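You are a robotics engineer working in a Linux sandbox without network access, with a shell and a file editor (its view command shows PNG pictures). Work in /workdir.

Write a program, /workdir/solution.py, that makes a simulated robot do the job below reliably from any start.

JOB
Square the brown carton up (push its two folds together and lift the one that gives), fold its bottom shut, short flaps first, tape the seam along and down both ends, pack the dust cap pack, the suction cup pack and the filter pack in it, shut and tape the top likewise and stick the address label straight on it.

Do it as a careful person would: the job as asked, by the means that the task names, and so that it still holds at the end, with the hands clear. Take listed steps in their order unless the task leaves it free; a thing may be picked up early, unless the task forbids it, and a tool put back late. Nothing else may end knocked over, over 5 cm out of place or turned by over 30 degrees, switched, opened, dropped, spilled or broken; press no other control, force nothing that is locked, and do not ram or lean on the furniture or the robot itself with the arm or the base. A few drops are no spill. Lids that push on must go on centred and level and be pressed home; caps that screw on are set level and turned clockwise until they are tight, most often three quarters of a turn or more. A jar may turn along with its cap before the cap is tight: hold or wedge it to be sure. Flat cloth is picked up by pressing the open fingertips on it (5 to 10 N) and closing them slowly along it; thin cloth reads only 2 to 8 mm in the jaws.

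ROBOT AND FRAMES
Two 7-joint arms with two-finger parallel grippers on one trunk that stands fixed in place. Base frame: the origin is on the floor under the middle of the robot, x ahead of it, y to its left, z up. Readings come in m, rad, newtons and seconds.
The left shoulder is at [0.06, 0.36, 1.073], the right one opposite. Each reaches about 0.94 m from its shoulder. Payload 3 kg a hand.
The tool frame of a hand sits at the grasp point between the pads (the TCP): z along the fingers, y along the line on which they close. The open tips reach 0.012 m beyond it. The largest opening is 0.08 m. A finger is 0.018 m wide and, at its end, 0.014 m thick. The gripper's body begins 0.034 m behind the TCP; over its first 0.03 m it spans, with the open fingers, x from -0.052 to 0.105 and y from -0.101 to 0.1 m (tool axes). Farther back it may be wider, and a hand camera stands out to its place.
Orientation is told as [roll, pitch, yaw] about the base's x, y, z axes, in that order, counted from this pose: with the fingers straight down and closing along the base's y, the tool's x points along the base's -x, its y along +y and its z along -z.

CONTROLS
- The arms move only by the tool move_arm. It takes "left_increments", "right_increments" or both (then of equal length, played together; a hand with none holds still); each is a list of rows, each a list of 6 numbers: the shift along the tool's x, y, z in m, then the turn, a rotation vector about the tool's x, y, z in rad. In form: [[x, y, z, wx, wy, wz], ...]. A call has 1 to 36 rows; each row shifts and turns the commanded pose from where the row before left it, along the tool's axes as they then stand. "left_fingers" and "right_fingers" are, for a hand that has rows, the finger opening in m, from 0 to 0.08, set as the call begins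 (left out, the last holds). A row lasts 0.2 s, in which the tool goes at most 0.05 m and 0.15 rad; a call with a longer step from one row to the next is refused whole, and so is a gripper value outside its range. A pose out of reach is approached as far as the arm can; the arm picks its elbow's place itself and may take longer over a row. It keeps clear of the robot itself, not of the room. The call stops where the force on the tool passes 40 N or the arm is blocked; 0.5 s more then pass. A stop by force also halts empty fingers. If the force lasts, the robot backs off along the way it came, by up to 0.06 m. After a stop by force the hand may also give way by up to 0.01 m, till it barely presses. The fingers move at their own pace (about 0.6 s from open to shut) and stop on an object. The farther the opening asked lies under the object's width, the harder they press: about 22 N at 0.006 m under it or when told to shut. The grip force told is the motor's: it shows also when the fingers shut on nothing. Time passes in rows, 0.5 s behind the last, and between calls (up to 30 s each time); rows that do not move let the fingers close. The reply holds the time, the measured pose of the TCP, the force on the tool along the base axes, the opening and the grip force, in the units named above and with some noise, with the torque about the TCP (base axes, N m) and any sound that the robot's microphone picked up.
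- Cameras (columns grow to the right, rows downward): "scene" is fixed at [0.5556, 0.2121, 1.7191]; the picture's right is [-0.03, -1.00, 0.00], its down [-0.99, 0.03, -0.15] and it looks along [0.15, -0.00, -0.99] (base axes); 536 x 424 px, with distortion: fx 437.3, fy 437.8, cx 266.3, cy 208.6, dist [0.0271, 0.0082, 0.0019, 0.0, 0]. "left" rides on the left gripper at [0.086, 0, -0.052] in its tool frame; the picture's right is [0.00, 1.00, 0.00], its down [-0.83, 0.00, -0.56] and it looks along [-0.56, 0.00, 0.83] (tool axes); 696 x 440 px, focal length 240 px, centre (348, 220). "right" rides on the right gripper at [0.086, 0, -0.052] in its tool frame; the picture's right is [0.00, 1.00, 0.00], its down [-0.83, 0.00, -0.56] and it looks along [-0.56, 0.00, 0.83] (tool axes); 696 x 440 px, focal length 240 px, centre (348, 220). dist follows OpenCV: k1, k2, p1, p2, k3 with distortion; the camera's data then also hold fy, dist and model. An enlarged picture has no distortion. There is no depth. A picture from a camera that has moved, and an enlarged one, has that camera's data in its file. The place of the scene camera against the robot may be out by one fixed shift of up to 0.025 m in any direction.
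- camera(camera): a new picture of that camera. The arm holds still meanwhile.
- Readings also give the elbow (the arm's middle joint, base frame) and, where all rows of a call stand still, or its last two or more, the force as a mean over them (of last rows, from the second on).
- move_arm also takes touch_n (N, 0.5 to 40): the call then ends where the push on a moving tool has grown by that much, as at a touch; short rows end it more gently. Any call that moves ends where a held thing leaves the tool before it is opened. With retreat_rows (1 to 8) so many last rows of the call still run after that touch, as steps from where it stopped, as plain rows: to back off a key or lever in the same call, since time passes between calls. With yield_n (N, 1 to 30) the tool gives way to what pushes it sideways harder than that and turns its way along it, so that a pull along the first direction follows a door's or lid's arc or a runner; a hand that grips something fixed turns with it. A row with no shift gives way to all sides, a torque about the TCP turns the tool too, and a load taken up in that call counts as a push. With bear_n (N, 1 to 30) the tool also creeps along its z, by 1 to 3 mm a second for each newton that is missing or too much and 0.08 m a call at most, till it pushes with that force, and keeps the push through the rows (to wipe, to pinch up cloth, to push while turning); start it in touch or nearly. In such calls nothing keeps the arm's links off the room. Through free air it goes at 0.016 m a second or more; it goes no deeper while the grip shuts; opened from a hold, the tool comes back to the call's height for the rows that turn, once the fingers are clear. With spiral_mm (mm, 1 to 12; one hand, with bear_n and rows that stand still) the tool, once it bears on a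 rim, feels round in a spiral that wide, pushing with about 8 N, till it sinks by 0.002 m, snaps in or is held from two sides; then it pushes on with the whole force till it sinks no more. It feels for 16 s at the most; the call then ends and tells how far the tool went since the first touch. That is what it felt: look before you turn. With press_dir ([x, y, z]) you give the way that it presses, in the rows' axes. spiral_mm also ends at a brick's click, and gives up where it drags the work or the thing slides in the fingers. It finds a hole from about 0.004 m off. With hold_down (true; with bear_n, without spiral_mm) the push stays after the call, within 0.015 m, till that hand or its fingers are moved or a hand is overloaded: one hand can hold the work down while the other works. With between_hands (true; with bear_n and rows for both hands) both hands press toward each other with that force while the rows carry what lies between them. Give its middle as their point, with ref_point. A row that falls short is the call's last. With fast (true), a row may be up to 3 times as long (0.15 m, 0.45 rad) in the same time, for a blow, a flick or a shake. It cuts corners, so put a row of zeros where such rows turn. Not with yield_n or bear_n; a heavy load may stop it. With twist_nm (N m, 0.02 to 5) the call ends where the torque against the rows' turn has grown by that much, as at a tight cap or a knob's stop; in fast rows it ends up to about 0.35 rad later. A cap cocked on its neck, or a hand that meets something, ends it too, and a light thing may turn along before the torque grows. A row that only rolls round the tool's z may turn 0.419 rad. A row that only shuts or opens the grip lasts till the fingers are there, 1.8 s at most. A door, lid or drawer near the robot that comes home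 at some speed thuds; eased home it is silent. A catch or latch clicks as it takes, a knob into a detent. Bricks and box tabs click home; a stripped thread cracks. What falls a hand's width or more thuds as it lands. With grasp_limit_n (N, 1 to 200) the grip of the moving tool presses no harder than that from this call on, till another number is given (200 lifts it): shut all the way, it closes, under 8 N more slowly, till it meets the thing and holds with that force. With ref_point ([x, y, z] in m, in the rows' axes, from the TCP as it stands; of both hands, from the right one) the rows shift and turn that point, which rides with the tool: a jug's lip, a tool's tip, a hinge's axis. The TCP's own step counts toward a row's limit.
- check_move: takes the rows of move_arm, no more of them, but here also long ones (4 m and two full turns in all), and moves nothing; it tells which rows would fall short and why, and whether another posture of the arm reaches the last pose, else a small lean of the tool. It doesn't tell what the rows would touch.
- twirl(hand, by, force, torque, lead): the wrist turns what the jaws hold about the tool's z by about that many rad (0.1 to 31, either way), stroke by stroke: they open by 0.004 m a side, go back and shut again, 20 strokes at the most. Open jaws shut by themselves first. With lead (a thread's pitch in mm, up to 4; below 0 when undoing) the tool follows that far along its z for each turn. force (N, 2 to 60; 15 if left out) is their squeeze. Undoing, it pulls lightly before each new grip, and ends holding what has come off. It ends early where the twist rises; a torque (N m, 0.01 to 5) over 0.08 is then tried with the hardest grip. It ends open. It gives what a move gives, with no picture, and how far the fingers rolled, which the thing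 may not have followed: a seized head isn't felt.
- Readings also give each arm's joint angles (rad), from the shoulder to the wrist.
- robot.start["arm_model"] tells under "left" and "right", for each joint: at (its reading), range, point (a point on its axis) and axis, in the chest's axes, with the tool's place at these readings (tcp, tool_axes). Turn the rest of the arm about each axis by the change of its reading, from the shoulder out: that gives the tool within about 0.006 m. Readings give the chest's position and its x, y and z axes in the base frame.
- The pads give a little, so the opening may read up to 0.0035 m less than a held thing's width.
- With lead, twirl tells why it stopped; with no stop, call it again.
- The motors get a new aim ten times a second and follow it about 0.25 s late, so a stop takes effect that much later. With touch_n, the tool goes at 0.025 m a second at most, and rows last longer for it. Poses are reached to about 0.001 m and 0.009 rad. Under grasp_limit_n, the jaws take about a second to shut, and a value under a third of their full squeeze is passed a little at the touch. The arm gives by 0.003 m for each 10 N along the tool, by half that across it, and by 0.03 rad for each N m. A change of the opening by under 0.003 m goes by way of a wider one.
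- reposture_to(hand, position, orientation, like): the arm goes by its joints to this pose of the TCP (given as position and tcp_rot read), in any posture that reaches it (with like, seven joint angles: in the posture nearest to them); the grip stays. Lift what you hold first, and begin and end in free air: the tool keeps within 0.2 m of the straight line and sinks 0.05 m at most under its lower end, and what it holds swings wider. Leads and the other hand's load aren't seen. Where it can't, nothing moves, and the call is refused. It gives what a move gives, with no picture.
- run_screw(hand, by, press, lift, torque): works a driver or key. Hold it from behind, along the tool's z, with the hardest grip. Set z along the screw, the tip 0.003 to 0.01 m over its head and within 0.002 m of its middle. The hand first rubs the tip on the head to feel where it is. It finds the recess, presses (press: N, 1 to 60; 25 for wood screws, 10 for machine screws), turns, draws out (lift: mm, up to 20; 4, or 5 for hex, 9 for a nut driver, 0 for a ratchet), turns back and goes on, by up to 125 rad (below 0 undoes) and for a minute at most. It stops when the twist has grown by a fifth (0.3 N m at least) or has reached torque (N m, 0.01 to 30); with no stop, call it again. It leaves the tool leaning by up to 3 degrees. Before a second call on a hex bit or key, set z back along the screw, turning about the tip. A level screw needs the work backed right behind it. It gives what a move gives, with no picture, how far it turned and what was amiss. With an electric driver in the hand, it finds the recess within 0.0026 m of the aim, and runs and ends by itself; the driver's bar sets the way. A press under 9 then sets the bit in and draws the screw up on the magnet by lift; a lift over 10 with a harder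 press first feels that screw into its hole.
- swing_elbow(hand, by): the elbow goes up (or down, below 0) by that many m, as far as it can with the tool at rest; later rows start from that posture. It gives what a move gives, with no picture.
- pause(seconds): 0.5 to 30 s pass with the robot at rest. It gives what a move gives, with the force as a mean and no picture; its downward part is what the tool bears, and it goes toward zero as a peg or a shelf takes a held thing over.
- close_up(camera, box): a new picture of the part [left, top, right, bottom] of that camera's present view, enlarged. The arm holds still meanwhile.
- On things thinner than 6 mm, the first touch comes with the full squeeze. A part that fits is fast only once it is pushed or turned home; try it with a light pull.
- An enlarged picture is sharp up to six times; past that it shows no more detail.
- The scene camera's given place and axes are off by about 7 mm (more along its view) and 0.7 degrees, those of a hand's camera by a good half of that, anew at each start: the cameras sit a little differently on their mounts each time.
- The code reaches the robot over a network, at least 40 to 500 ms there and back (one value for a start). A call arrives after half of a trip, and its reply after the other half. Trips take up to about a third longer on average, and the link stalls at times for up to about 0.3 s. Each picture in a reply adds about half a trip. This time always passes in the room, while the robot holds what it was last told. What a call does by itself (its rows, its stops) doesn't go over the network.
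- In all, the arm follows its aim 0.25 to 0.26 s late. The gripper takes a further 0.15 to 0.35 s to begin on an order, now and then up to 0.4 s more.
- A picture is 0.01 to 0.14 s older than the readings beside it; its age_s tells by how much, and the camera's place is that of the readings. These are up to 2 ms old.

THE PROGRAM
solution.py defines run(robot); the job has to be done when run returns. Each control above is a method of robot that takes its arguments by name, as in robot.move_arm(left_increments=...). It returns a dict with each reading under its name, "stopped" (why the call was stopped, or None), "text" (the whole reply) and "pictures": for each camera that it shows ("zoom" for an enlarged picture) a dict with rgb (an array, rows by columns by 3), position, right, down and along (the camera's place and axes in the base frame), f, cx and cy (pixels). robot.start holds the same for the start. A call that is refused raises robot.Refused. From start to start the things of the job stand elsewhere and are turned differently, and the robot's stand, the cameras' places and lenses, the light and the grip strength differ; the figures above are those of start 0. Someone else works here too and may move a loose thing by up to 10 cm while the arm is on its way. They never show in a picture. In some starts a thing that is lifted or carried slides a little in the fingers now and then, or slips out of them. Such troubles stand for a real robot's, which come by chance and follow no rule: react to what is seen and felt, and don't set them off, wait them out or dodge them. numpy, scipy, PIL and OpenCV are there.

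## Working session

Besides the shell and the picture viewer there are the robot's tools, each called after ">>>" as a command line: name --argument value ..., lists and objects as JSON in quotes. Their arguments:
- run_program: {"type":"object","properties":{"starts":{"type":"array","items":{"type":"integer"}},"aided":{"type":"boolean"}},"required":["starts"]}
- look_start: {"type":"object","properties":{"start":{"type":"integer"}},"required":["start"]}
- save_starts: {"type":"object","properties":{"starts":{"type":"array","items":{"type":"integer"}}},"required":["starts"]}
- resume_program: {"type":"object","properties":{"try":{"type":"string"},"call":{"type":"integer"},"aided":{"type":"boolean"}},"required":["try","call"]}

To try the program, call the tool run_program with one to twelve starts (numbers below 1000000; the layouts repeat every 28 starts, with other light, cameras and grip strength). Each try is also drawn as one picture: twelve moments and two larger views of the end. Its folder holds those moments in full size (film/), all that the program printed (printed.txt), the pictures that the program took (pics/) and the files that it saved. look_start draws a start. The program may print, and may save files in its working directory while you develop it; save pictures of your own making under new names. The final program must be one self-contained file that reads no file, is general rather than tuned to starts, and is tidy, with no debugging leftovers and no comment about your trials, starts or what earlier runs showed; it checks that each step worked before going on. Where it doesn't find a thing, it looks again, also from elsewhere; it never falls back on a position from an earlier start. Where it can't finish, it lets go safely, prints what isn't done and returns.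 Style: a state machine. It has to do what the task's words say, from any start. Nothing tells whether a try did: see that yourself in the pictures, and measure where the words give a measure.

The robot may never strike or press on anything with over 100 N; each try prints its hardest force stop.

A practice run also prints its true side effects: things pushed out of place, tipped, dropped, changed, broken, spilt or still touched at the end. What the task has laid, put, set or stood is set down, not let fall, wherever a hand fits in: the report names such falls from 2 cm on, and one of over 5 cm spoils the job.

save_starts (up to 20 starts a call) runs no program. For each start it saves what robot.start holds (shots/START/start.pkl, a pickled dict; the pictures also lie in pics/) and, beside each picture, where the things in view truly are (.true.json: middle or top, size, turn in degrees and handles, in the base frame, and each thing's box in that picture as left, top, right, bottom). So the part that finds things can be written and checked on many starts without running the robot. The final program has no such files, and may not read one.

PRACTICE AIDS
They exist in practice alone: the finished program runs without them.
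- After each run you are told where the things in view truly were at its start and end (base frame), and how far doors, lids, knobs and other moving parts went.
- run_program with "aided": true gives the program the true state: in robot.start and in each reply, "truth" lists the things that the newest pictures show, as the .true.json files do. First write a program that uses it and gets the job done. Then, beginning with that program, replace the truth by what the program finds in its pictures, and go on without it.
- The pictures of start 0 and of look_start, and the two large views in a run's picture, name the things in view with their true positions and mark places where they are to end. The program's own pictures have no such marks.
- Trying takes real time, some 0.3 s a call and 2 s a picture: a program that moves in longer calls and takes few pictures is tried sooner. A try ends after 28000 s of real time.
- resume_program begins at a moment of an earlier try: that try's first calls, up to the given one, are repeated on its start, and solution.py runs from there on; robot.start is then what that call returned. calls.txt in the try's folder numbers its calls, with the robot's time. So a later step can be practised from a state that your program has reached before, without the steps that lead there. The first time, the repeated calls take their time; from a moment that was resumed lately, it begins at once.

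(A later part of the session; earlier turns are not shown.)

>>> run_program --starts '[0,5]' --aided true

```text
start 0: the program ran to its end; ended at 134 s after 51 calls; force stops 0; side effects: none; picture: runs/079_start0/film.png
truly, at the start (base frame, m): brown carton middle [0.686, 0.379, 0.742], turned -57.0 degrees; dust cap pack middle [0.656, 0.03, 0.76], turned -29.0 degrees; brown carton inside top [0.65, 0.356, 0.818], turned -57.0 degrees; suction cup pack middle [0.898, 0.153, 0.758], turned -148.0 degrees; filter pack middle [0.612, -0.077, 0.756], turned 0.0 degrees; address label middle [0.841, -0.001, 0.815], turned -83.0 degrees; brown carton left bottom flap middle [0.598, 0.364, 0.748], turned to 0.0 degrees (shut 90.0, open 0.0); brown carton front bottom flap middle [0.613, 0.332, 0.742], turned to 0.0 degrees (shut 90.0, open 0.0); brown carton left wall middle [0.667, 0.409, 0.748], turned to 2.0 degrees (shut 90.0, open 0.0); brown carton right bottom flap middle [0.718, 0.179, 0.744], turned to -0.0 degrees (shut 90.0, open 0.0); brown carton back bottom flap middle [0.695, 0.206, 0.751], turned to 0.0 degrees (shut 90.0, open 0.0); brown carton left top flap middle [0.736, 0.454, 0.748], turned to 0.0 degrees (shut 90.0, open 0.0)
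truly, at the end (base frame, m): brown carton middle [0.686, 0.379, 0.742], turned -57.0 degrees; dust cap pack middle [0.656, 0.03, 0.76], turned -29.0 degrees; brown carton inside top [0.65, 0.356, 0.818], turned -57.0 degrees; suction cup pack middle [0.898, 0.153, 0.758], turned -148.0 degrees; filter pack middle [0.612, -0.077, 0.756], turned 0.0 degrees; address label middle [0.841, -0.001, 0.815], turned -83.0 degrees; red tape gun middle [0.753, 0.597, 0.769], turned -3.0 degrees; brown carton left top flap middle [0.736, 0.454, 0.748], turned to 0.0 degrees (shut 90.0, open 0.0); brown carton front top flap middle [0.758, 0.426, 0.742], turned to 0.0 degrees (shut 90.0, open 0.0); brown carton left wall middle [0.667, 0.409, 0.748], turned to 2.0 degrees (shut 90.0, open 0.0); brown carton left bottom flap middle [0.598, 0.364, 0.748], turned to 0.0 degrees (shut 90.0, open 0.0); brown carton front bottom flap middle [0.613, 0.332, 0.742], turned to 0.0 degrees (shut 90.0, open 0.0); brown carton back top flap middle [0.84, 0.301, 0.751], turned to 0.0 degrees (shut 90.0, open 0.0); brown carton back wall middle [0.768, 0.254, 0.751], turned to 178.0 degrees (shut 90.0, open 0.0); brown carton back bottom flap middle [0.695, 0.206, 0.751], turned to 0.0 degrees (shut 90.0, open 0.0); brown carton right bottom flap middle [0.718, 0.179, 0.744], turned to -0.0 degrees (shut 90.0, open 0.0)
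truly, parts that move: brown carton left bottom flap turns from 90 (shut) to 0 (open) degrees: 0 at the start, 0 to 0 on the way, 0 at the end; brown carton front bottom flap turns from 90 (shut) to 0 (open) degrees: 0 at the start, 0 to 0 on the way, 0 at the end; brown carton left wall turns from 90 (shut) to 0 (open) degrees: 2 at the start, 2 to 2 on the way, 2 at the end; brown carton right bottom flap turns from 90 (shut) to 0 (open) degrees: -0 at the start, -0 to -0 on the way, -0 at the end; brown carton back bottom flap turns from 90 (shut) to 0 (open) degrees: 0 at the start, 0 to 0 on the way, 0 at the end; brown carton left top flap turns from 90 (shut) to 0 (open) degrees: 0 at the start, 0 to 0 on the way, 0 at the end; brown carton front top flap turns from 90 (shut) to 0 (open) degrees: 0 at the start, 0 to 0 on the way, 0 at the end; brown carton back top flap turns from 90 (shut) to 0 (open) degrees: 0 at the start, 0 to 0 on the way, 0 at the end
None 51

start 5: the program ran to its end; ended at 156 s after 58 calls; force stops 0; side effects: none; picture: runs/079_start5/film.png
truly, at the start (base frame, m): dust cap pack middle [0.695, 0.039, 0.76], turned 131.0 degrees; brown carton inside top [0.7, 0.398, 0.818], turned -107.0 degrees; suction cup pack middle [0.91, 0.203, 0.758], turned 164.0 degrees; filter pack middle [0.803, -0.082, 0.756], turned 179.0 degrees; address label middle [0.898, 0.046, 0.815], turned -69.0 degrees; brown carton right wall middle [0.685, 0.208, 0.744], turned to 2.0 degrees (shut 90.0, open 0.0); brown carton right bottom flap middle [0.606, 0.233, 0.744], turned to -0.0 degrees (shut 90.0, open 0.0); brown carton right top flap middle [0.763, 0.184, 0.744], turned to -0.0 degrees (shut 90.0, open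 0.0); brown carton back wall middle [0.695, 0.242, 0.751], turned to 178.0 degrees (shut 90.0, open 0.0); brown carton back bottom flap middle [0.613, 0.268, 0.751], turned to 0.0 degrees (shut 90.0, open 0.0); brown carton back top flap middle [0.778, 0.216, 0.751], turned to 0.0 degrees (shut 90.0, open 0.0); brown carton front bottom flap middle [0.658, 0.411, 0.742], turned to 0.0 degrees (shut 90.0, open 0.0); brown carton left bottom flap middle [0.672, 0.443, 0.748], turned to 0.0 degrees (shut 90.0, open 0.0); label feeder middle [0.922, 0.055, 0.777], turned -69.0 degrees
truly, at the end (base frame, m): dust cap pack middle [0.695, 0.039, 0.76], turned 131.0 degrees; brown carton inside top [0.7, 0.398, 0.818], turned -107.0 degrees; suction cup pack middle [0.91, 0.203, 0.758], turned 164.0 degrees; filter pack middle [0.803, -0.082, 0.756], turned 179.0 degrees; address label middle [0.898, 0.046, 0.815], turned -69.0 degrees; red tape gun middle [0.775, 0.688, 0.769], turned -10.0 degrees; brown carton left bottom flap middle [0.672, 0.443, 0.748], turned to 0.0 degrees (shut 90.0, open 0.0); brown carton left wall middle [0.75, 0.418, 0.748], turned to 2.0 degrees (shut 90.0, open 0.0); brown carton front bottom flap middle [0.658, 0.411, 0.742], turned to 0.0 degrees (shut 90.0, open 0.0); brown carton left top flap middle [0.829, 0.394, 0.748], turned to 0.0 degrees (shut 90.0, open 0.0); brown carton front top flap middle [0.822, 0.359, 0.742], turned to 0.0 degrees (shut 90.0, open 0.0)
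truly, parts that move: brown carton right wall turns from 90 (shut) to 0 (open) degrees: 2 at the start, 2 to 2 on the way, 2 at the end; brown carton right bottom flap turns from 90 (shut) to 0 (open) degrees: -0 at the start, -0 to -0 on the way, -0 at the end; brown carton right top flap turns from 90 (shut) to 0 (open) degrees: -0 at the start, -0 to -0 on the way, -0 at the end; brown carton back wall turns from 90 (shut) to 0 (open) degrees: 178 at the start, 178 to 178 on the way, 178 at the end; brown carton back bottom flap turns from 90 (shut) to 0 (open) degrees: 0 at the start, 0 to 0 on the way, 0 at the end; brown carton back top flap turns from 90 (shut) to 0 (open) degrees: 0 at the start, 0 to 0 on the way, 0 at the end; brown carton front bottom flap turns from 90 (shut) to 0 (open) degrees: 0 at the start, 0 to 0 on the way, 0 at the end; brown carton left bottom flap turns from 90 (shut) to 0 (open) degrees: 0 at the start, 0 to 0 on the way, 0 at the end
None 58
```

```bash
cd /workdir; cut -c1-200 runs/079*/log.txt
```

```text
== #0 test t=0 real=0
[0.753 0.599 0.769] -3.0
hover [-0.55  0.74  0.33  1.36 -0.3   1.29 -0.21] [0.3055, 0.478, 1.2523]
#9 grip L[0.715 0.583 0.773] F[-1.4 -0.2  1.4] T[0.12, 0.17, 0.08] g0.0223
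22.6
grip [-0.51  0.98  0.26  1.34 -0.34  1.07 -0.19] [0.3373, 0.4899, 1.1857]
hold [-0.037  0.017 -0.004] [0.054 0.    0.015] 0 0.0223
side [-0.27 -0.4  -0.38  2.79  1.54  1.69  0.55] [-0.0012, 0.3801, 1.3952]
hold [-0.037  0.017 -0.004] [ 0.054 -0.     0.016] 91 0.0218
near [ 0.19 -0.01  0.27  2.88  2.47  1.52 -0.56] [0.132, 0.3203, 1.3883]
edge [ 0.15 -0.24  0.15  2.79  2.39  1.38  0.15] [0.062, 0.3481, 1.3979]
top [-0.08  0.48 -0.05  1.84  2.11  1.3   1.41] [0.2772, 0.381, 1.3154]
far [-0.14  0.83 -0.02  1.51  2.08  1.22  1.92] [0.3439, 0.4028, 1.2278]
cut [-0.13  0.62 -0.02  1.73  2.08  1.34  1.32] [0.3077, 0.394, 1.2834]
back [-0.2   0.66 -0.15  1.28  0.01  1.4  -0.38] [0.3085, 0.424, 1.2744]
hold [-0.038  0.018 -0.004] [ 0.054 -0.     0.015] 1 0.0218
#25 down L[0.715 0.583 0.774] F[ 0.   0.2 -2.3] T[-0.11, 0.01, 0.03] g0.0218
hover [-0.55  0.74  0.33  1.35 -0.3   1.29 -0.21] [0.3017, 0.4784, 1.2504]
#33 grip L[0.716 0.582 0.773] F[-1.4 -0.2  0.1] T[0.05, -0.18, 0.03] g0.0219
22.4
grip [-0.5   0.98  0.26  1.34 -0.34  1.07 -0.19] [0.3413, 0.4875, 1.1826]
hold [-0.036  0.017 -0.004] [ 0.055 -0.     0.016] 0 0.0219
side [-0.29 -0.17 -0.38  2.79  1.51  1.77  0.35] [0.0731, 0.3995, 1.396]
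hold [-0.038  0.017 -0.003] [ 0.054 -0.     0.016] 90 0.0219
near [ 0.27  0.31  0.13  2.79  2.38  1.67 -0.74] [0.2264, 0.3019, 1.3483]
edge [ 0.18  0.01  0.09  2.78  2.37  1.53 -0.03] [0.1451, 0.3404, 1.3882]
top [-0.09  0.61 -0.06  1.82  2.13  1.37  1.31] [0.3073, 0.3874, 1.2862]
far [-0.13  0.98 -0.05  1.43  2.11  1.26  1.87] [0.364, 0.4022, 1.1821]
cut [-0.09  0.76 -0.08  1.69  2.13  1.43  1.24] [0.3377, 0.391, 1.2421]
back [-0.12  0.67 -0.27  1.28  0.09  1.4  -0.41] [0.3137, 0.4146, 1.2713]
hold [-0.038  0.017 -0.003] [ 0.054 -0.     0.015] 0 0.0219
#49 down L[0.715 0.582 0.774] F[ 0.4 -0.6 -2. ] T[0.0, 0.01, 0.0] g0.0219
calls 51 real 261
== #0 test t=0 real=0
[0.809 0.71  0.769] -10.0
hover [-0.5   0.96  0.16  0.95 -0.25  1.42 -0.51] [0.3331, 0.4961, 1.189]
nearer [-0.036 -0.017  0.   ]
#14 grip L[0.733 0.681 0.772] F[-0.3 -0.5  0.4] T[0.14, 0.21, 0.0] g0.0219
16.2
grip [-0.48  1.18  0.12  0.93 -0.24  1.22 -0.5 ] [0.3485, 0.5002, 1.1147]
hold [-0.037  0.018 -0.004] [0.054 0.001 0.015] 0 0.0219
side [-0.41 -0.31 -0.04  2.72  1.75  1.67  0.54] [0.0451, 0.3555, 1.4008]
hold [-0.033  0.018  0.018] [ 0.054  0.    -0.015] 122 0.0219
near [ 0.01  0.14  0.48  2.68  2.47  1.43 -0.58] [0.1784, 0.3167, 1.3751]
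edge [-0.04 -0.08  0.4   2.6   2.44  1.32  0.14] [0.111, 0.3285, 1.3942]
top [-0.25  0.63  0.26  1.62  2.04  1.1   1.4 ] [0.31, 0.4009, 1.2837]
far [-0.23  1.    0.23  1.23  1.92  1.    1.97] [0.3647, 0.4134, 1.1763]
cut [-0.25  0.77  0.24  1.5   2.    1.14  1.32] [0.3314, 0.4083, 1.2456]
back [-0.39  0.84 -0.04  0.97 -0.08  1.5  -0.58] [0.3274, 0.4741, 1.2231]
hold [-0.034  0.017  0.017] [ 0.054 -0.001 -0.016] 32 0.0219
#31 down L[0.733 0.681 0.774] F[ 0.3 -0.3  0.8] T[-0.08, -0.19, -0.06] g0.0219
hover [-0.51  0.96  0.18  0.96 -0.26  1.42 -0.51] [0.3326, 0.4959, 1.1886]
#39 grip L[0.733 0.68  0.771] F[-1.3  0.3  1.5] T[0.03, 0.22, 0.05] g0.0219
16.8
grip [-0.5   1.18  0.14  0.95 -0.26  1.2  -0.49] [0.3504, 0.502, 1.1218]
hold [-0.037  0.018 -0.005] [ 0.054 -0.     0.014] 0 0.0219
side [-0.42 -0.09 -0.04  2.72  1.72  1.72  0.33] [0.1067, 0.3859, 1.3936]
hold [-0.034  0.017  0.017] [ 0.052 -0.    -0.016] 122 0.0219
near [ 0.04  0.42  0.41  2.61  2.39  1.51 -0.75] [0.2556, 0.3198, 1.3311]
edge [-0.08  0.15  0.42  2.58  2.4   1.42 -0.04] [0.1857, 0.3381, 1.3725]
top [-0.24  0.74  0.24  1.6   2.05  1.15  1.3 ] [0.3314, 0.4025, 1.2505]
far [-0.21  1.16  0.21  1.12  1.94  1.05  1.92] [0.3762, 0.4135, 1.1258]
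cut [-0.23  0.9   0.22  1.46  2.02  1.19  1.24] [0.3507, 0.4134, 1.2077]
back [-0.37  0.84 -0.08  0.98 -0.06  1.5  -0.58] [0.3262, 0.47, 1.224]
hold [-0.035  0.017  0.018] [ 0.052 -0.    -0.015] 32 0.0219
#56 down L[0.735 0.678 0.774] F[-0.5 -0.3  1.6] T[-0.08, 0.05, -0.01] g0.0219
calls 58 real 289
```

```bash
cd /workdir; wc -l src/*.py dev/*.py; cat src/a_core.py
```

```text
   265 src/a_core.py
    90 src/b_sight.py
   383 src/c_moves.py
   186 src/d_things.py
   183 src/e_job.py
    64 dev/dry.py
   125 dev/dv.py
     6 dev/ed.py
    14 dev/k1.py
    13 dev/k2.py
    14 dev/k3.py
    33 dev/k4.py
    14 dev/k5.py
    55 dev/kin.py
    19 dev/lay.py
    21 dev/lays.py
   177 dev/lib.py
    24 dev/long1.py
    29 dev/long2.py
    14 dev/mont.py
    15 dev/scan1.py
    24 dev/short1.py
    33 dev/sq1.py
    34 dev/sq2.py
    29 dev/sq3.py
    27 dev/stand1.py
    18 dev/t1.py
    25 dev/t2.py
    25 dev/tape1.py
    29 dev/tape2.py
    29 dev/tape3.py
    12 dev/tp.py
  2029 total
import math
import re
from collections import Counter, namedtuple

import cv2
import numpy as np
from scipy.optimize import least_squares
from scipy.spatial.transform import Rotation

X, Y, Z = np.eye(3)
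HANDS = ('left', 'right')
SIDE = {'left': 1, 'right': -1}
SHOULDER = {'left': np.array([0.06, 0.36, 1.073]), 'right': np.array([0.06, -0.36, 1.073])}
FINGERS_DOWN = np.diag([-1.0, 1.0, -1.0])
TABLE, ABOVE_ALL = 0.74, 1.06
REST = {'left': (0.52, 0.56, 1.1), 'right': (0.45, -0.4, 1.1)}


# ---------------------------------------------------------------- geometry

def vec(*values):
    return np.array(values, float)


def unit(v):
    return np.asarray(v, float) / np.linalg.norm(v)


def sin(degrees):
    return math.sin(math.radians(degrees))


def cos(degrees):
    return math.cos(math.radians(degrees))


def rot(axis, degrees):
    return cv2.Rodrigues(unit(axis) * math.radians(degrees))[0]


def heading(degrees):
    return vec(cos(degrees), sin(degrees), 0)


def bearing(v):
    return math.degrees(math.atan2(v[1], v[0]))


def wrap(angle, middle=0.0, period=360.0):
    return (angle - middle + period / 2) % period - period / 2 + middle


def level(p, z):
    return vec(p[0], p[1], z)


def down(yaw=0.0):
    return rot(Z, yaw) @ FINGERS_DOWN


def axes(z, x):
    """The tool's axes with its z along z and its x as near to x as can be."""
    z = unit(z)
    x = unit(x - z * np.dot(x, z))
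    return np.column_stack([x, np.cross(z, x), z])


def placed(point, local, R):
    """The tool pose with axes R that brings the tool's point `local` to `point`."""
    return point - R @ local, R


def tilt_and_yaw(hand, R):
    """Splits a tool orientation into a tilt and a yaw within the range of that hand's wrist."""
    axis = vec(R[1, 2], -R[0, 2], 0)
    size = np.linalg.norm(axis)
    tilt = axis / size * math.atan2(size, -R[2, 2]) if size > 1e-9 else np.zeros(3)
    upright = cv2.Rodrigues(-tilt)[0] @ R
    return np.r_[tilt, math.radians(wrap(bearing(-upright[:, 0]), -50 if hand == 'left' else 70))]


def from_tilt_and_yaw(w):
    return cv2.Rodrigues(w[:3])[0] @ down(math.degrees(w[3]))


RIM = np.array([(a, b, 0) for a in range(-2, 3) for b in range(-2, 3) if 2 in (abs(a), abs(b))]) / 4


class Block:
    """A box that stands on the table; its size is length (along its yaw), width and height."""

    def __init__(self, middle, yaw, size):
        self.middle, self.yaw, self.size = level(middle, TABLE + size[2] / 2), yaw, np.array(size, float)
        self.axes = rot(Z, yaw)
        self.along, self.across = self.axes.T[:2]

    def at(self, along=0.0, across=0.0, up=0.0):
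        return self.middle + along * self.along + across * self.across + up * Z

    def outline(self):
        """Points round its foot."""
        return level(self.middle, TABLE) + (RIM * self.size) @ self.axes.T

    def distance(self, points):
        """From the nearest of the points to the box; below zero inside."""
        beyond = ((points - self.middle) @ self.axes)
        beyond[:, :2] = abs(beyond[:, :2])
        beyond -= self.size / 2
        return float((np.linalg.norm(np.maximum(beyond, 0), axis=1) + np.minimum(beyond.max(axis=1), 0)).min())

    def gap_to(self, other):
        return min(self.distance(other.outline()), other.distance(self.outline()))


# ---------------------------------------------------------------- the arms

BODY = np.array([(side * x, y, z) for side in (-1, 1) for x, z in ((0.021, -0.034), (0.031, -0.075), (0.03, -0.108))
                 for y in np.linspace(-0.102, 0.102, 13)]
                + [(x, y, z) for y in (-0.018, 0, 0.018)
                   for x, z in ((-0.054, -0.045), (-0.054, -0.085), (0.076, -0.062), (0.095, -0.049), (0.11, -0.069))]
                + [(0.046 * cos(a), 0.046 * sin(a), z) for a in range(0, 360, 30) for z in (-0.11, -0.16)])


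def hand_points(pose, opening):
    """Points on the outside of a hand at this pose."""
    fingers = [(x, side * (opening / 2 + y), z) for x in (-0.009, 0.009) for side in (-1, 1)
               for y, z in ((0, 0.012), (0.0145, 0.012), (0.016, -0.01), (0.026, -0.022))]
    return pose[0] + np.vstack([BODY, fingers]) @ pose[1].T


def reach_left(hand, pose):
    """How much farther the arm could stretch at this pose; below zero also where the wrist cannot turn so far."""
    p, R = pose
    wrist = p - 0.2104 * R[:, 2] - SHOULDER[hand]
    depth = wrist @ R[:, 2]
    stretch = math.hypot(np.linalg.norm(wrist - depth * R[:, 2]) - 0.088, depth)
    yaw = math.degrees(tilt_and_yaw(hand, R)[3]) - bearing(wrist)
    return 0.715 - stretch if abs(yaw + 45 * SIDE[hand]) < 145 else -1.0


def within_reach(hand, p, R):
    """The pose, drawn toward the shoulder as far as the arm's length asks."""
    while -1 < reach_left(hand, (p, R)) < 0.012:
        p = p + 0.005 * unit(level(SHOULDER[hand] - p, 0))
    return p, R


class Trouble(Exception):
    """A step did not go as planned."""


def require(condition, complaint):
    if not condition:
        raise Trouble(complaint)


class Arms:
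    """Moves the hands through poses (position, axes) given in the base frame."""

    def __init__(self, robot):
        self.robot = robot
        self.reply = robot.start
        self.heard = ''

    def call(self, name, **arguments):
        try:
            reply = getattr(self.robot, name)(**arguments)
        except self.robot.Refused as refusal:
            raise Trouble(f'{name} was refused: {refusal}')
        if 'left_position' in reply:
            self.reply = reply
        self.heard += ' '.join(re.findall(r'heard: (.*)', reply['text']))
        return reply

    def pose(self, hand):
        turn = Rotation.from_euler('xyz', self.reply[hand + '_tcp_rot']).as_matrix()
        return vec(*self.reply[hand + '_position']), turn @ FINGERS_DOWN

    def point(self, hand, local):
        p, R = self.pose(hand)
        return p + R @ local

    def force(self, hand):
        return vec(*self.reply[hand + '_wrist_force'])

    def gap(self, hand):
        return self.reply[hand + '_finger_gap']

    def _rows(self, ways, step, turn):
        """Rows of equal number for all hands; None in a pose keeps that part of the pose before."""
        now = {hand: self.pose(hand) for hand in ways}
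        rows = {hand: [] for hand in ways}
        for i in range(max(map(len, ways.values()))):
            legs, count = {}, 1
            for hand, way in ways.items():
                p0, R0 = now[hand]
                p1, R1 = way[i] if i < len(way) else (None, None)
                p1, R1 = p0 if p1 is None else p1, R0 if R1 is None else R1
                w0, w1 = tilt_and_yaw(hand, R0), tilt_and_yaw(hand, R1)
                if np.trace(R0.T @ R1) > 1:
                    w1[3] = wrap(w1[3], w0[3], 2 * math.pi)
                swing = np.linalg.norm(w1[:3] - w0[:3])
                angle = math.hypot(swing, abs(w1[3] - w0[3]) + swing * min(1, np.linalg.norm(w0[:3] + w1[:3]) / 4))
                count = max(count, math.ceil(np.linalg.norm(p1 - p0) / step - 0.05), math.ceil(angle / turn - 0.05))
                legs[hand] = p0, p1, w0, w1
            for hand, (p0, p1, w0, w1) in legs.items():
                for k in range(1, count + 1):
                    p, R = p0 + (p1 - p0) * k / count, from_tilt_and_yaw(w0 + (w1 - w0) * k / count)
                    before, turned = now[hand]
                    rows[hand].append([*(turned.T @ (p - before)), *Rotation.from_matrix(turned.T @ R).as_rotvec()])
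                    now[hand] = p, R
        return rows

    def move(self, ways, fingers=None, step=0.04, turn=0.13, hold=0, press=None, **options):
        """Plays the ways {hand: [pose, ...]} together; tells whether a touch ended them.

        `press` is the direction of bear_n in the base frame."""
        rows = self._rows(ways, step, turn)
        rows = {hand: np.array(r + [[0.0] * 6] * hold).tolist() for hand, r in rows.items()}
        first = next(iter(rows))
        for i in range(0, len(rows[first]), 36):
            arguments = {hand + '_increments': r[i:i + 36] for hand, r in rows.items()}
            if fingers is not None and i == 0:
                arguments.update({hand + '_fingers': fingers[hand] if isinstance(fingers, dict) else fingers
                                  for hand in rows})
            if press is not None:
                arguments['press_dir'] = (self.pose(first)[1].T @ unit(press)).tolist()
            reply = self.call('move_arm', **arguments, **options)
            if reply['stopped']:
                if 'touch_n' in options and 'as was asked' in reply['stopped']:
                    return True
                raise Trouble(reply['stopped'])
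            for metres, radians in re.findall(r'short by ([\d.]+) m and ([\d.]+) rad', reply['text']):
                if float(metres) > 0.006 or float(radians) > 0.04:
                    raise Trouble('a pose was out of reach')
        return False

    def go(self, hand, *way, **options):
        return self.move({hand: list(way)}, **options)

    def shift(self, hand, by, **options):
        return self.go(hand, (self.pose(hand)[0] + by, None), **options)

    def shift_both(self, by, **options):
        return self.move({hand: [(self.pose(hand)[0] + by(hand), None)] for hand in HANDS}, **options)

    def travel(self, goals, **options):
        """Brings the hands {hand: pose} to their poses by way of a height that clears everything on the table."""
        def high(hand, p, R):
            return within_reach(hand, level(p, max(p[2], ABOVE_ALL)), R)

        self.move({hand: [high(hand, *self.pose(hand)), high(hand, *goal), within_reach(hand, *goal)]
                   for hand, goal in goals.items()}, **options)

    def withdraw(self, *hands):
        self.travel({hand: (vec(*REST[hand]), down(-20 * SIDE[hand])) for hand in hands})

    def grip(self, hand, opening, rows=5, **options):
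        self.go(hand, (None, None), fingers=opening, hold=rows - 1, **options)

    def reposture(self, hand, pose, like):
        turn = Rotation.from_matrix(pose[1] @ FINGERS_DOWN).as_euler('xyz')
        reply = self.call('reposture_to', hand=hand, position=pose[0].tolist(), orientation=turn.tolist(), like=list(like))
        if reply['stopped']:
            raise Trouble(reply['stopped'])
```

```bash
cd /workdir; cat src/b_sight.py; cat dev/dv.py
```

```text
# ---------------------------------------------------------------- the things

LONG, SHORT, FLAP, CARD = 0.2235, 0.153, 0.075, 0.004
SHORT_CREASE, LONG_CREASE = 0.0445, 0.0485
FLAT = (0.37, 0.246, 0.011)
PACKS = {'dust cap pack': (0.085, 0.052, 0.04), 'suction cup pack': (0.08, 0.05, 0.036), 'filter pack': (0.09, 0.048, 0.032)}
GUN = (0.307, 0.125, 0.058)
LABEL, FEEDER = (0.114, 0.076, 0.075), (0.118, 0.12, 0.075)

# How the squared carton can stand: the size of its hull, and the middle of its walls (along from the hull's, above the table).
TUBE = (0.247, 0.157, 0.2275), 0.0, 0.1135
UPENDED = (0.2275, 0.157, 0.247), 0.0, 0.1235
UPENDED_SHUT = (0.2275, 0.157, 0.174), 0.0, 0.1235
ON_END = (0.174, 0.157, 0.2275), 0.0365, 0.1135
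UPRIGHT = (0.2275, 0.157, 0.174), 0.0, 0.0505
UPRIGHT_SHUT = (0.2275, 0.157, 0.101), 0.0, 0.0505


class Carton(Block):
    """The squared carton; its middle is that of its walls, and its long walls run along its yaw."""

    def __init__(self, middle, yaw, stance):
        size, offset, height = self.stance = stance
        super().__init__(middle, yaw, size)
        self.hull = Block(self.at(-offset), yaw, size)
        self.middle = level(middle, TABLE + height)


Table = namedtuple('Table', 'near right left')


class Hold:
    """How far a held thing has slid and turned from where it was meant to lie in the tool frame."""

    def __init__(self, slide=(0.0, 0.0, 0.0), turn=0.0):
        self.slide, self.turn = vec(*slide), rot(Y, turn)

    def point(self, local):
        return self.slide + self.turn @ local

    def placed(self, point, local, R):
        return placed(point, self.point(local), R @ self.turn.T)


# ---------------------------------------------------------------- seeing

class View:
    """A hand camera's picture."""

    def __init__(self, picture, shift):
        self.rgb = picture['rgb']
        self.position = vec(*picture['position']) + shift
        self.axes = np.column_stack([picture[key] for key in ('right', 'down', 'along')])
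        self.focal, self.centre = picture['f'], vec(picture['cx'], picture['cy'])

    def pixels(self, points):
        local = (points - self.position) @ self.axes
        return self.focal * local[..., :2] / np.maximum(local[..., 2:], 1e-3) + self.centre


def corners(block, margin=0.0):
    half = block.size / 2 + margin
    return np.array([block.at(a * half[0], b * half[1], c * block.size[2] / 2) for a in (-1, 1) for b in (-1, 1) for c in (-1, 1)])


class Sight(Arms):

    def __init__(self, robot):
        super().__init__(robot)
        self.camera_shift = {hand: np.zeros(3) for hand in HANDS}

    def view(self, hand, points=None):
        """A new picture from that hand, enlarged to the part that shows the points."""
        p, R = self.pose(hand)
        shift = R @ self.camera_shift[hand]
        if points is None:
            return View(self.call('camera', camera=hand)['pictures'][hand], shift)
        local = (points - p) @ R - CAMERA
        spots = 240 * (local @ CAMERA_AXES[:, :2]) / np.maximum(local @ CAMERA_AXES[:, 2:], 0.01) + PICTURE / 2
        half = PICTURE / 2 * np.clip((np.ptp(spots, axis=0) / PICTURE).max(), 1 / 6, 1)
        middle = np.clip((spots.min(axis=0) + spots.max(axis=0)) / 2, half, PICTURE - half)
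        box = [int(v) for v in (*(middle - half), *(middle + half))]
        return View(self.call('close_up', camera=hand, box=box)['pictures']['zoom'], shift)


CAMERA = vec(0.086, 0, -0.052)
CAMERA_AXES = np.column_stack([Y, vec(-0.827, 0, -0.5625), vec(-0.5625, 0, 0.827)])
PICTURE = vec(696, 440)
import sys, glob, pickle, time, os
sys.path.insert(0,'/workdir/dev')
for _f in sorted(glob.glob('/workdir/src/[a-y]_*.py')): exec(compile(open(_f).read(),_f,'exec'))
import lib
np.set_printoptions(precision=3, suppress=True, linewidth=160)
def true_carton(b):
    T=b.truth; g=lambda *ks: next((np.array(T[k]['centre']) for k in ks if k in T),None)
    f,k,l,r=g('brown carton'),g('brown carton back wall'),g('brown carton left wall'),g('brown carton right wall')
    if abs(l[2]-r[2])<.1: return (l+r)/2,wrap(bearing(l-r),0,180)
    return (f+k+l+r)/4,wrap(bearing(f-k)-90,0,180)
class Dev(Job):
    loud=False; verbose=True
    def __init__(s, robot):
        super().__init__(robot); s.truth={}; s.n=0; s.note(robot.start); s.sc=None; s.k=0
    def note(s,r):
        for t in r.get('truth',[]) or []: s.truth[t['name']]=t
    def call(s,name,**kw):
        s.n+=1; r=super().call(name,**kw); s.note(r)
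        if r['stopped'] and 'as was asked' not in r['stopped']: print('#%d'%s.n,'STOP',r['stopped'])
        for l in r['text'].split('\n'):
            if l.startswith('stops so') and l!=getattr(s,'stops',l): print('#%d'%s.n,l[:120])
            if l.startswith('stops so'): s.stops=l
            if 'out of reach' in l: print('#%d'%s.n,l[:10],l[l.find('('):][:160])
            if 'heard' in l and (s.loud or 'rip' not in l): print('   #%d'%s.n,l[:80])
        return r
    def rep(s,tag,hands=HANDS,t=False):
        print('#%d'%s.n,tag,*[f"{h[0].upper()}{s.pose(h)[0]} F{s.force(h)}"+(f" T{s.reply[h+'_wrist_torque']} g{s.gap(h)}" if t else '') for h in hands])
    def angles(s): return ' '.join('%s=%s'%(''.join(w[0] for w in n.split()[2:]),round(t['now'])) for n,t in sorted(s.truth.items()) if 'now' in t and ('flap' in n or 'left' in n) and abs(t['now'])>1.5)
    def sq(s,a,f):
        if a>60: print('#%d'%s.n,'sq',round(a),np.round(f,1),s.truth.get('brown carton left wall',{}).get('now'))
    def dbg(s,tag):
        F=[s.force(h) for h in HANDS]; c=s.carton
        print('#%d'%s.n,tag,'F',*[vec(f@c.along,f@c.across,f[2]).round(1) for f in F],s.angles())
    TP=(-45,6,5,60)
    def trace(s,C,RO):
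        r=s.point('left',RO)-C.at(up=0.0505); F=vec(*s.reply.get('left_mean force',s.force('left')))+4.3*Z; R=s.pose('left')[1]; n,a=C.along,C.across
        print('#%d'%s.n,(1000*vec(r@n,r@a,r[2])).round(0),round(math.degrees(math.atan2(R[:,0]@n,R[2,0]))),vec(F@n,F@a,F[2]).round(1),round(np.dot(s.reply['left_wrist_torque'],a),2),s.gap('left'),(s.force('right')@C.axes).round(0),*[l[6:40] for l in s.reply['text'].split('\n') if 'heard' in l])
    def pic(s,cam,name=None):
        p=s.call('camera',camera=cam)['pictures'][cam]
        if cam=='scene': s.sc=p
        if name: lib.save(name,p['rgb'])
        return p
    def around(s,p,size,name,cam='scene'):
        if cam!='scene':
            v=s.view(cam,np.array(p)+size/2*np.vstack([np.eye(3),-np.eye(3)])); lib.save(name,v.rgb); return v
        c=s.sc or s.pic('scene')
        u,v=lib.project(c,np.array(p,float)); k=c['f']*size/2/np.dot(np.array(p)-c['position'],c['along']); W,H=536,424
        z=s.call('close_up',camera=cam,box=[int(x) for x in (max(0,u-k*W/H),max(0,v-k),min(W,u+k*W/H),min(H,v+k))])['pictures']['zoom']
        if name: lib.save(name,z['rgb'])
        return z
    def dump(s,tag,views,**extra):
        s.k+=1
        pickle.dump(dict(tag=tag,views={k:dict(rgb=v.rgb,position=v.position,axes=v.axes,focal=v.focal,centre=v.centre) for k,v in views.items()},truth=dict(s.truth),poses={h:s.pose(h) for h in HANDS},gaps={h:s.gap(h) for h in HANDS},**extra),open('d%03d_%s.pkl'%(s.n,tag),'wb'))
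    KEEP=('packs','packed','flat','carton','gun','gun_home','label','table','spot','flat_spot','camera_shift','truth')
    def play(s,state='survey',until=None):
        t0=time.time(); out=sys.stdout; sys.stdout=open('log.txt','a',1)
        try:
            while state and state!=until:
                print('== #%d %s t=%d real=%d'%(s.n,state,s.reply['time_s'],time.time()-t0))
                pickle.dump((state,{k:getattr(s,k) for k in s.KEEP if hasattr(s,k)}),open('state%03d.pkl'%s.n,'wb'))
                state=getattr(s,state)()
        except Trouble as e:
            print('TROUBLE',e,[l[:300] for l in s.reply['text'].split('\n') if 'reach' in l]); s.rep('at',t=True); s.pic('scene','zz'); print(s.angles())
        except Exception:
            import traceback; traceback.print_exc(file=sys.stdout)
        print('calls',s.n,'real',round(time.time()-t0)); sys.stdout=out; print(state,s.n)
    def resume(s,run,n,until=None,state=None):
        st,d=pickle.load(open(glob.glob('/workdir/runs/%s*/state%03d.pkl'%(run,n))[0],'rb')); s.__dict__.update(d); s.n=n; s.play(state or st,until)
class Stub(Dev):
    "truth instead of sight, with the pictures kept"
    def true_flat(s):
        t=s.truth['brown carton inside']; e=heading(t['yaw']); return Block(vec(*t['top'])+0.042*np.cross(Z,e)+0.075*e,t['yaw'],FLAT)
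    def true_label(s):
        t=s.truth['address label']; return Block(t['centre'],t['yaw']+90,LABEL)
    def true_pack(s,name):
        t=s.truth[name]; old=s.packs.get(name); return Block(t['centre'],wrap(t['yaw'],old.yaw if old else 0,180),PACKS[name])
    def true_gun(s):
        t=s.truth['red tape gun']; return Block(t['centre'],t['yaw'],GUN)
    def look_round(s):
        s.travel({'left':(vec(.6,.47,1.08),down()),'right':(vec(.6,.03,1.08),down())},fingers=0.08)
        V={}
        for h in HANDS:
            V[h]=s.view(h); p,R=s.pose(h)
            V[h+'_pads']=s.view(h,p+np.array([(x,y,z) for x in(-.012,.012) for y in(-.062,.062) for z in(-.012,.014)])@R.T)
        s.dump('survey',V)
        s.flat=s.true_flat(); s.label=s.true_label(); s.gun=s.true_gun(); s.packs={n:s.true_pack(n) for n in PACKS}
        far=int(os.getcwd().split('start')[-1])%28 in (5,8); s.table=Table(.58,-.15,1.) if far else Table(.53,-.2,1.)
    def find_flat(s,guess):
        s.travel({'left':(level(guess.middle-0.1*X,1.02),down())},fingers=0.08)
        s.dump('flat',{'left':s.view('left',corners(guess,0.03))},guess=guess); f=s.true_flat(); print('flat',f.middle,f.yaw); return f
    def find_pack(s,name,hand):
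        s.dump('pack',{hand:s.view(hand,corners(s.packs[name],0.04))},name=name,guess=s.packs[name]); p=s.true_pack(name); d=p.middle-s.packs[name].middle
        if np.linalg.norm(d)>.004: print('pack off',d,round(p.yaw-s.packs[name].yaw))
        return p
    def find_carton(s,guess,hands=HANDS):
        top=TABLE+guess.size[2]
        s.travel({h:(level(guess.hull.at(0,SIDE[h]*0.12),top+0.16),side_axes(h,guess.across,-Z,90)) for h in hands},fingers=0.08)
        s.dump('carton',{h:s.view(h,corners(guess.hull,0.03)) for h in hands},guess=guess); m,y=true_carton(s); c=Carton(m,y,guess.stance)
        print('carton',m,round(y,1),'off',(m-guess.middle)*1000,s.angles()); return c
    def find_gun(s):
        s.dump('gun',{'left':s.view('left')},guess=s.gun); return s.true_gun()
    def note_handle(s): s.dump('handle0',{'left':s.view('left')})
    def gun_hold(s):
        s.dump('handle',{'left':s.view('left')}); g=s.truth['red tape gun']; p,R=s.pose('left'); c=R.T@(g['centre']-p); h=R.T@(g['handles'][0]-p); print('hold',c,h,g['tilt'],s.gap('left'))
        d=h-c; sig=-math.degrees(math.atan2(d[2],d[0]))
        if abs(R[2,0])>.9: sig=np.sign(sig)*abs(g['tilt']-90)
        if abs(sig)<1.5: sig=0
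        Q=rot(Y,sig); return Hold((c-Q@vec(-0.035,0.019,0))*(1,0,1)*(sig!=0 or abs(c[0]+.035)>.004),sig)
    def find_label(s):
        s.dump('label',{'right':s.view('right',corners(s.label,0.02))},guess=s.label); return s.true_label()
    def look_ends(s):
        C=s.carton; top=C.at(up=0.0505)[2]; V={}
        for k,way in (('near',-1),('far',1)):
            s.travel({'left':(level(C.at(way*0.14),top+0.06),down(C.yaw-90-way*90))},fingers=0.08)
            V[k]=s.view('left',corners(Block(C.at(way*0.08),C.yaw,(0.07,0.157,0.101)))+(top-TABLE-0.101)*Z); lib.save('end%03d'%s.n,V[k].rgb)
        s.dump('ends',V,guess=C)
    def label_look(s,C):
        R=axes(C.along*cos(30)-Z*sin(30),-C.across); p=C.at(-0.074,-0.028,0.172)
        s.travel({'right':(p,R)})
        s.travel({'left':(C.at(0.07,-0.028,0.25),down(C.yaw-180))},fingers=.08)
        s.dump('held_label',{'left':s.view('left',p+np.array([(x,0,z) for x in (-.06,.06) for z in (-.01,.13)])@R.T),'right':s.view('right')}); s.shift('left',0.1*C.across); t=s.truth['address label']; p,R=s.pose('right'); print('label',R.T@(t['centre']-p),t['yaw'],t['tilt'])
    def look_inside(s,name):
        C=s.carton; s.travel({'left':(level(C.at(0,-0.06),1.06),side_axes('left',C.across,-Z,90))})
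        s.dump('inside',{'left':s.view('left')},name=name,guess=C); m,y=true_carton(s); s.carton=Carton(m,y,C.stance)
        if not name: print('inside',[( ((vec(*s.truth[n]['centre'])-m)@rot(Z,y)*1000).round(0).tolist(),round(s.truth[n]['yaw']-y),s.truth[n]['tilt']) for n in s.packed])
```

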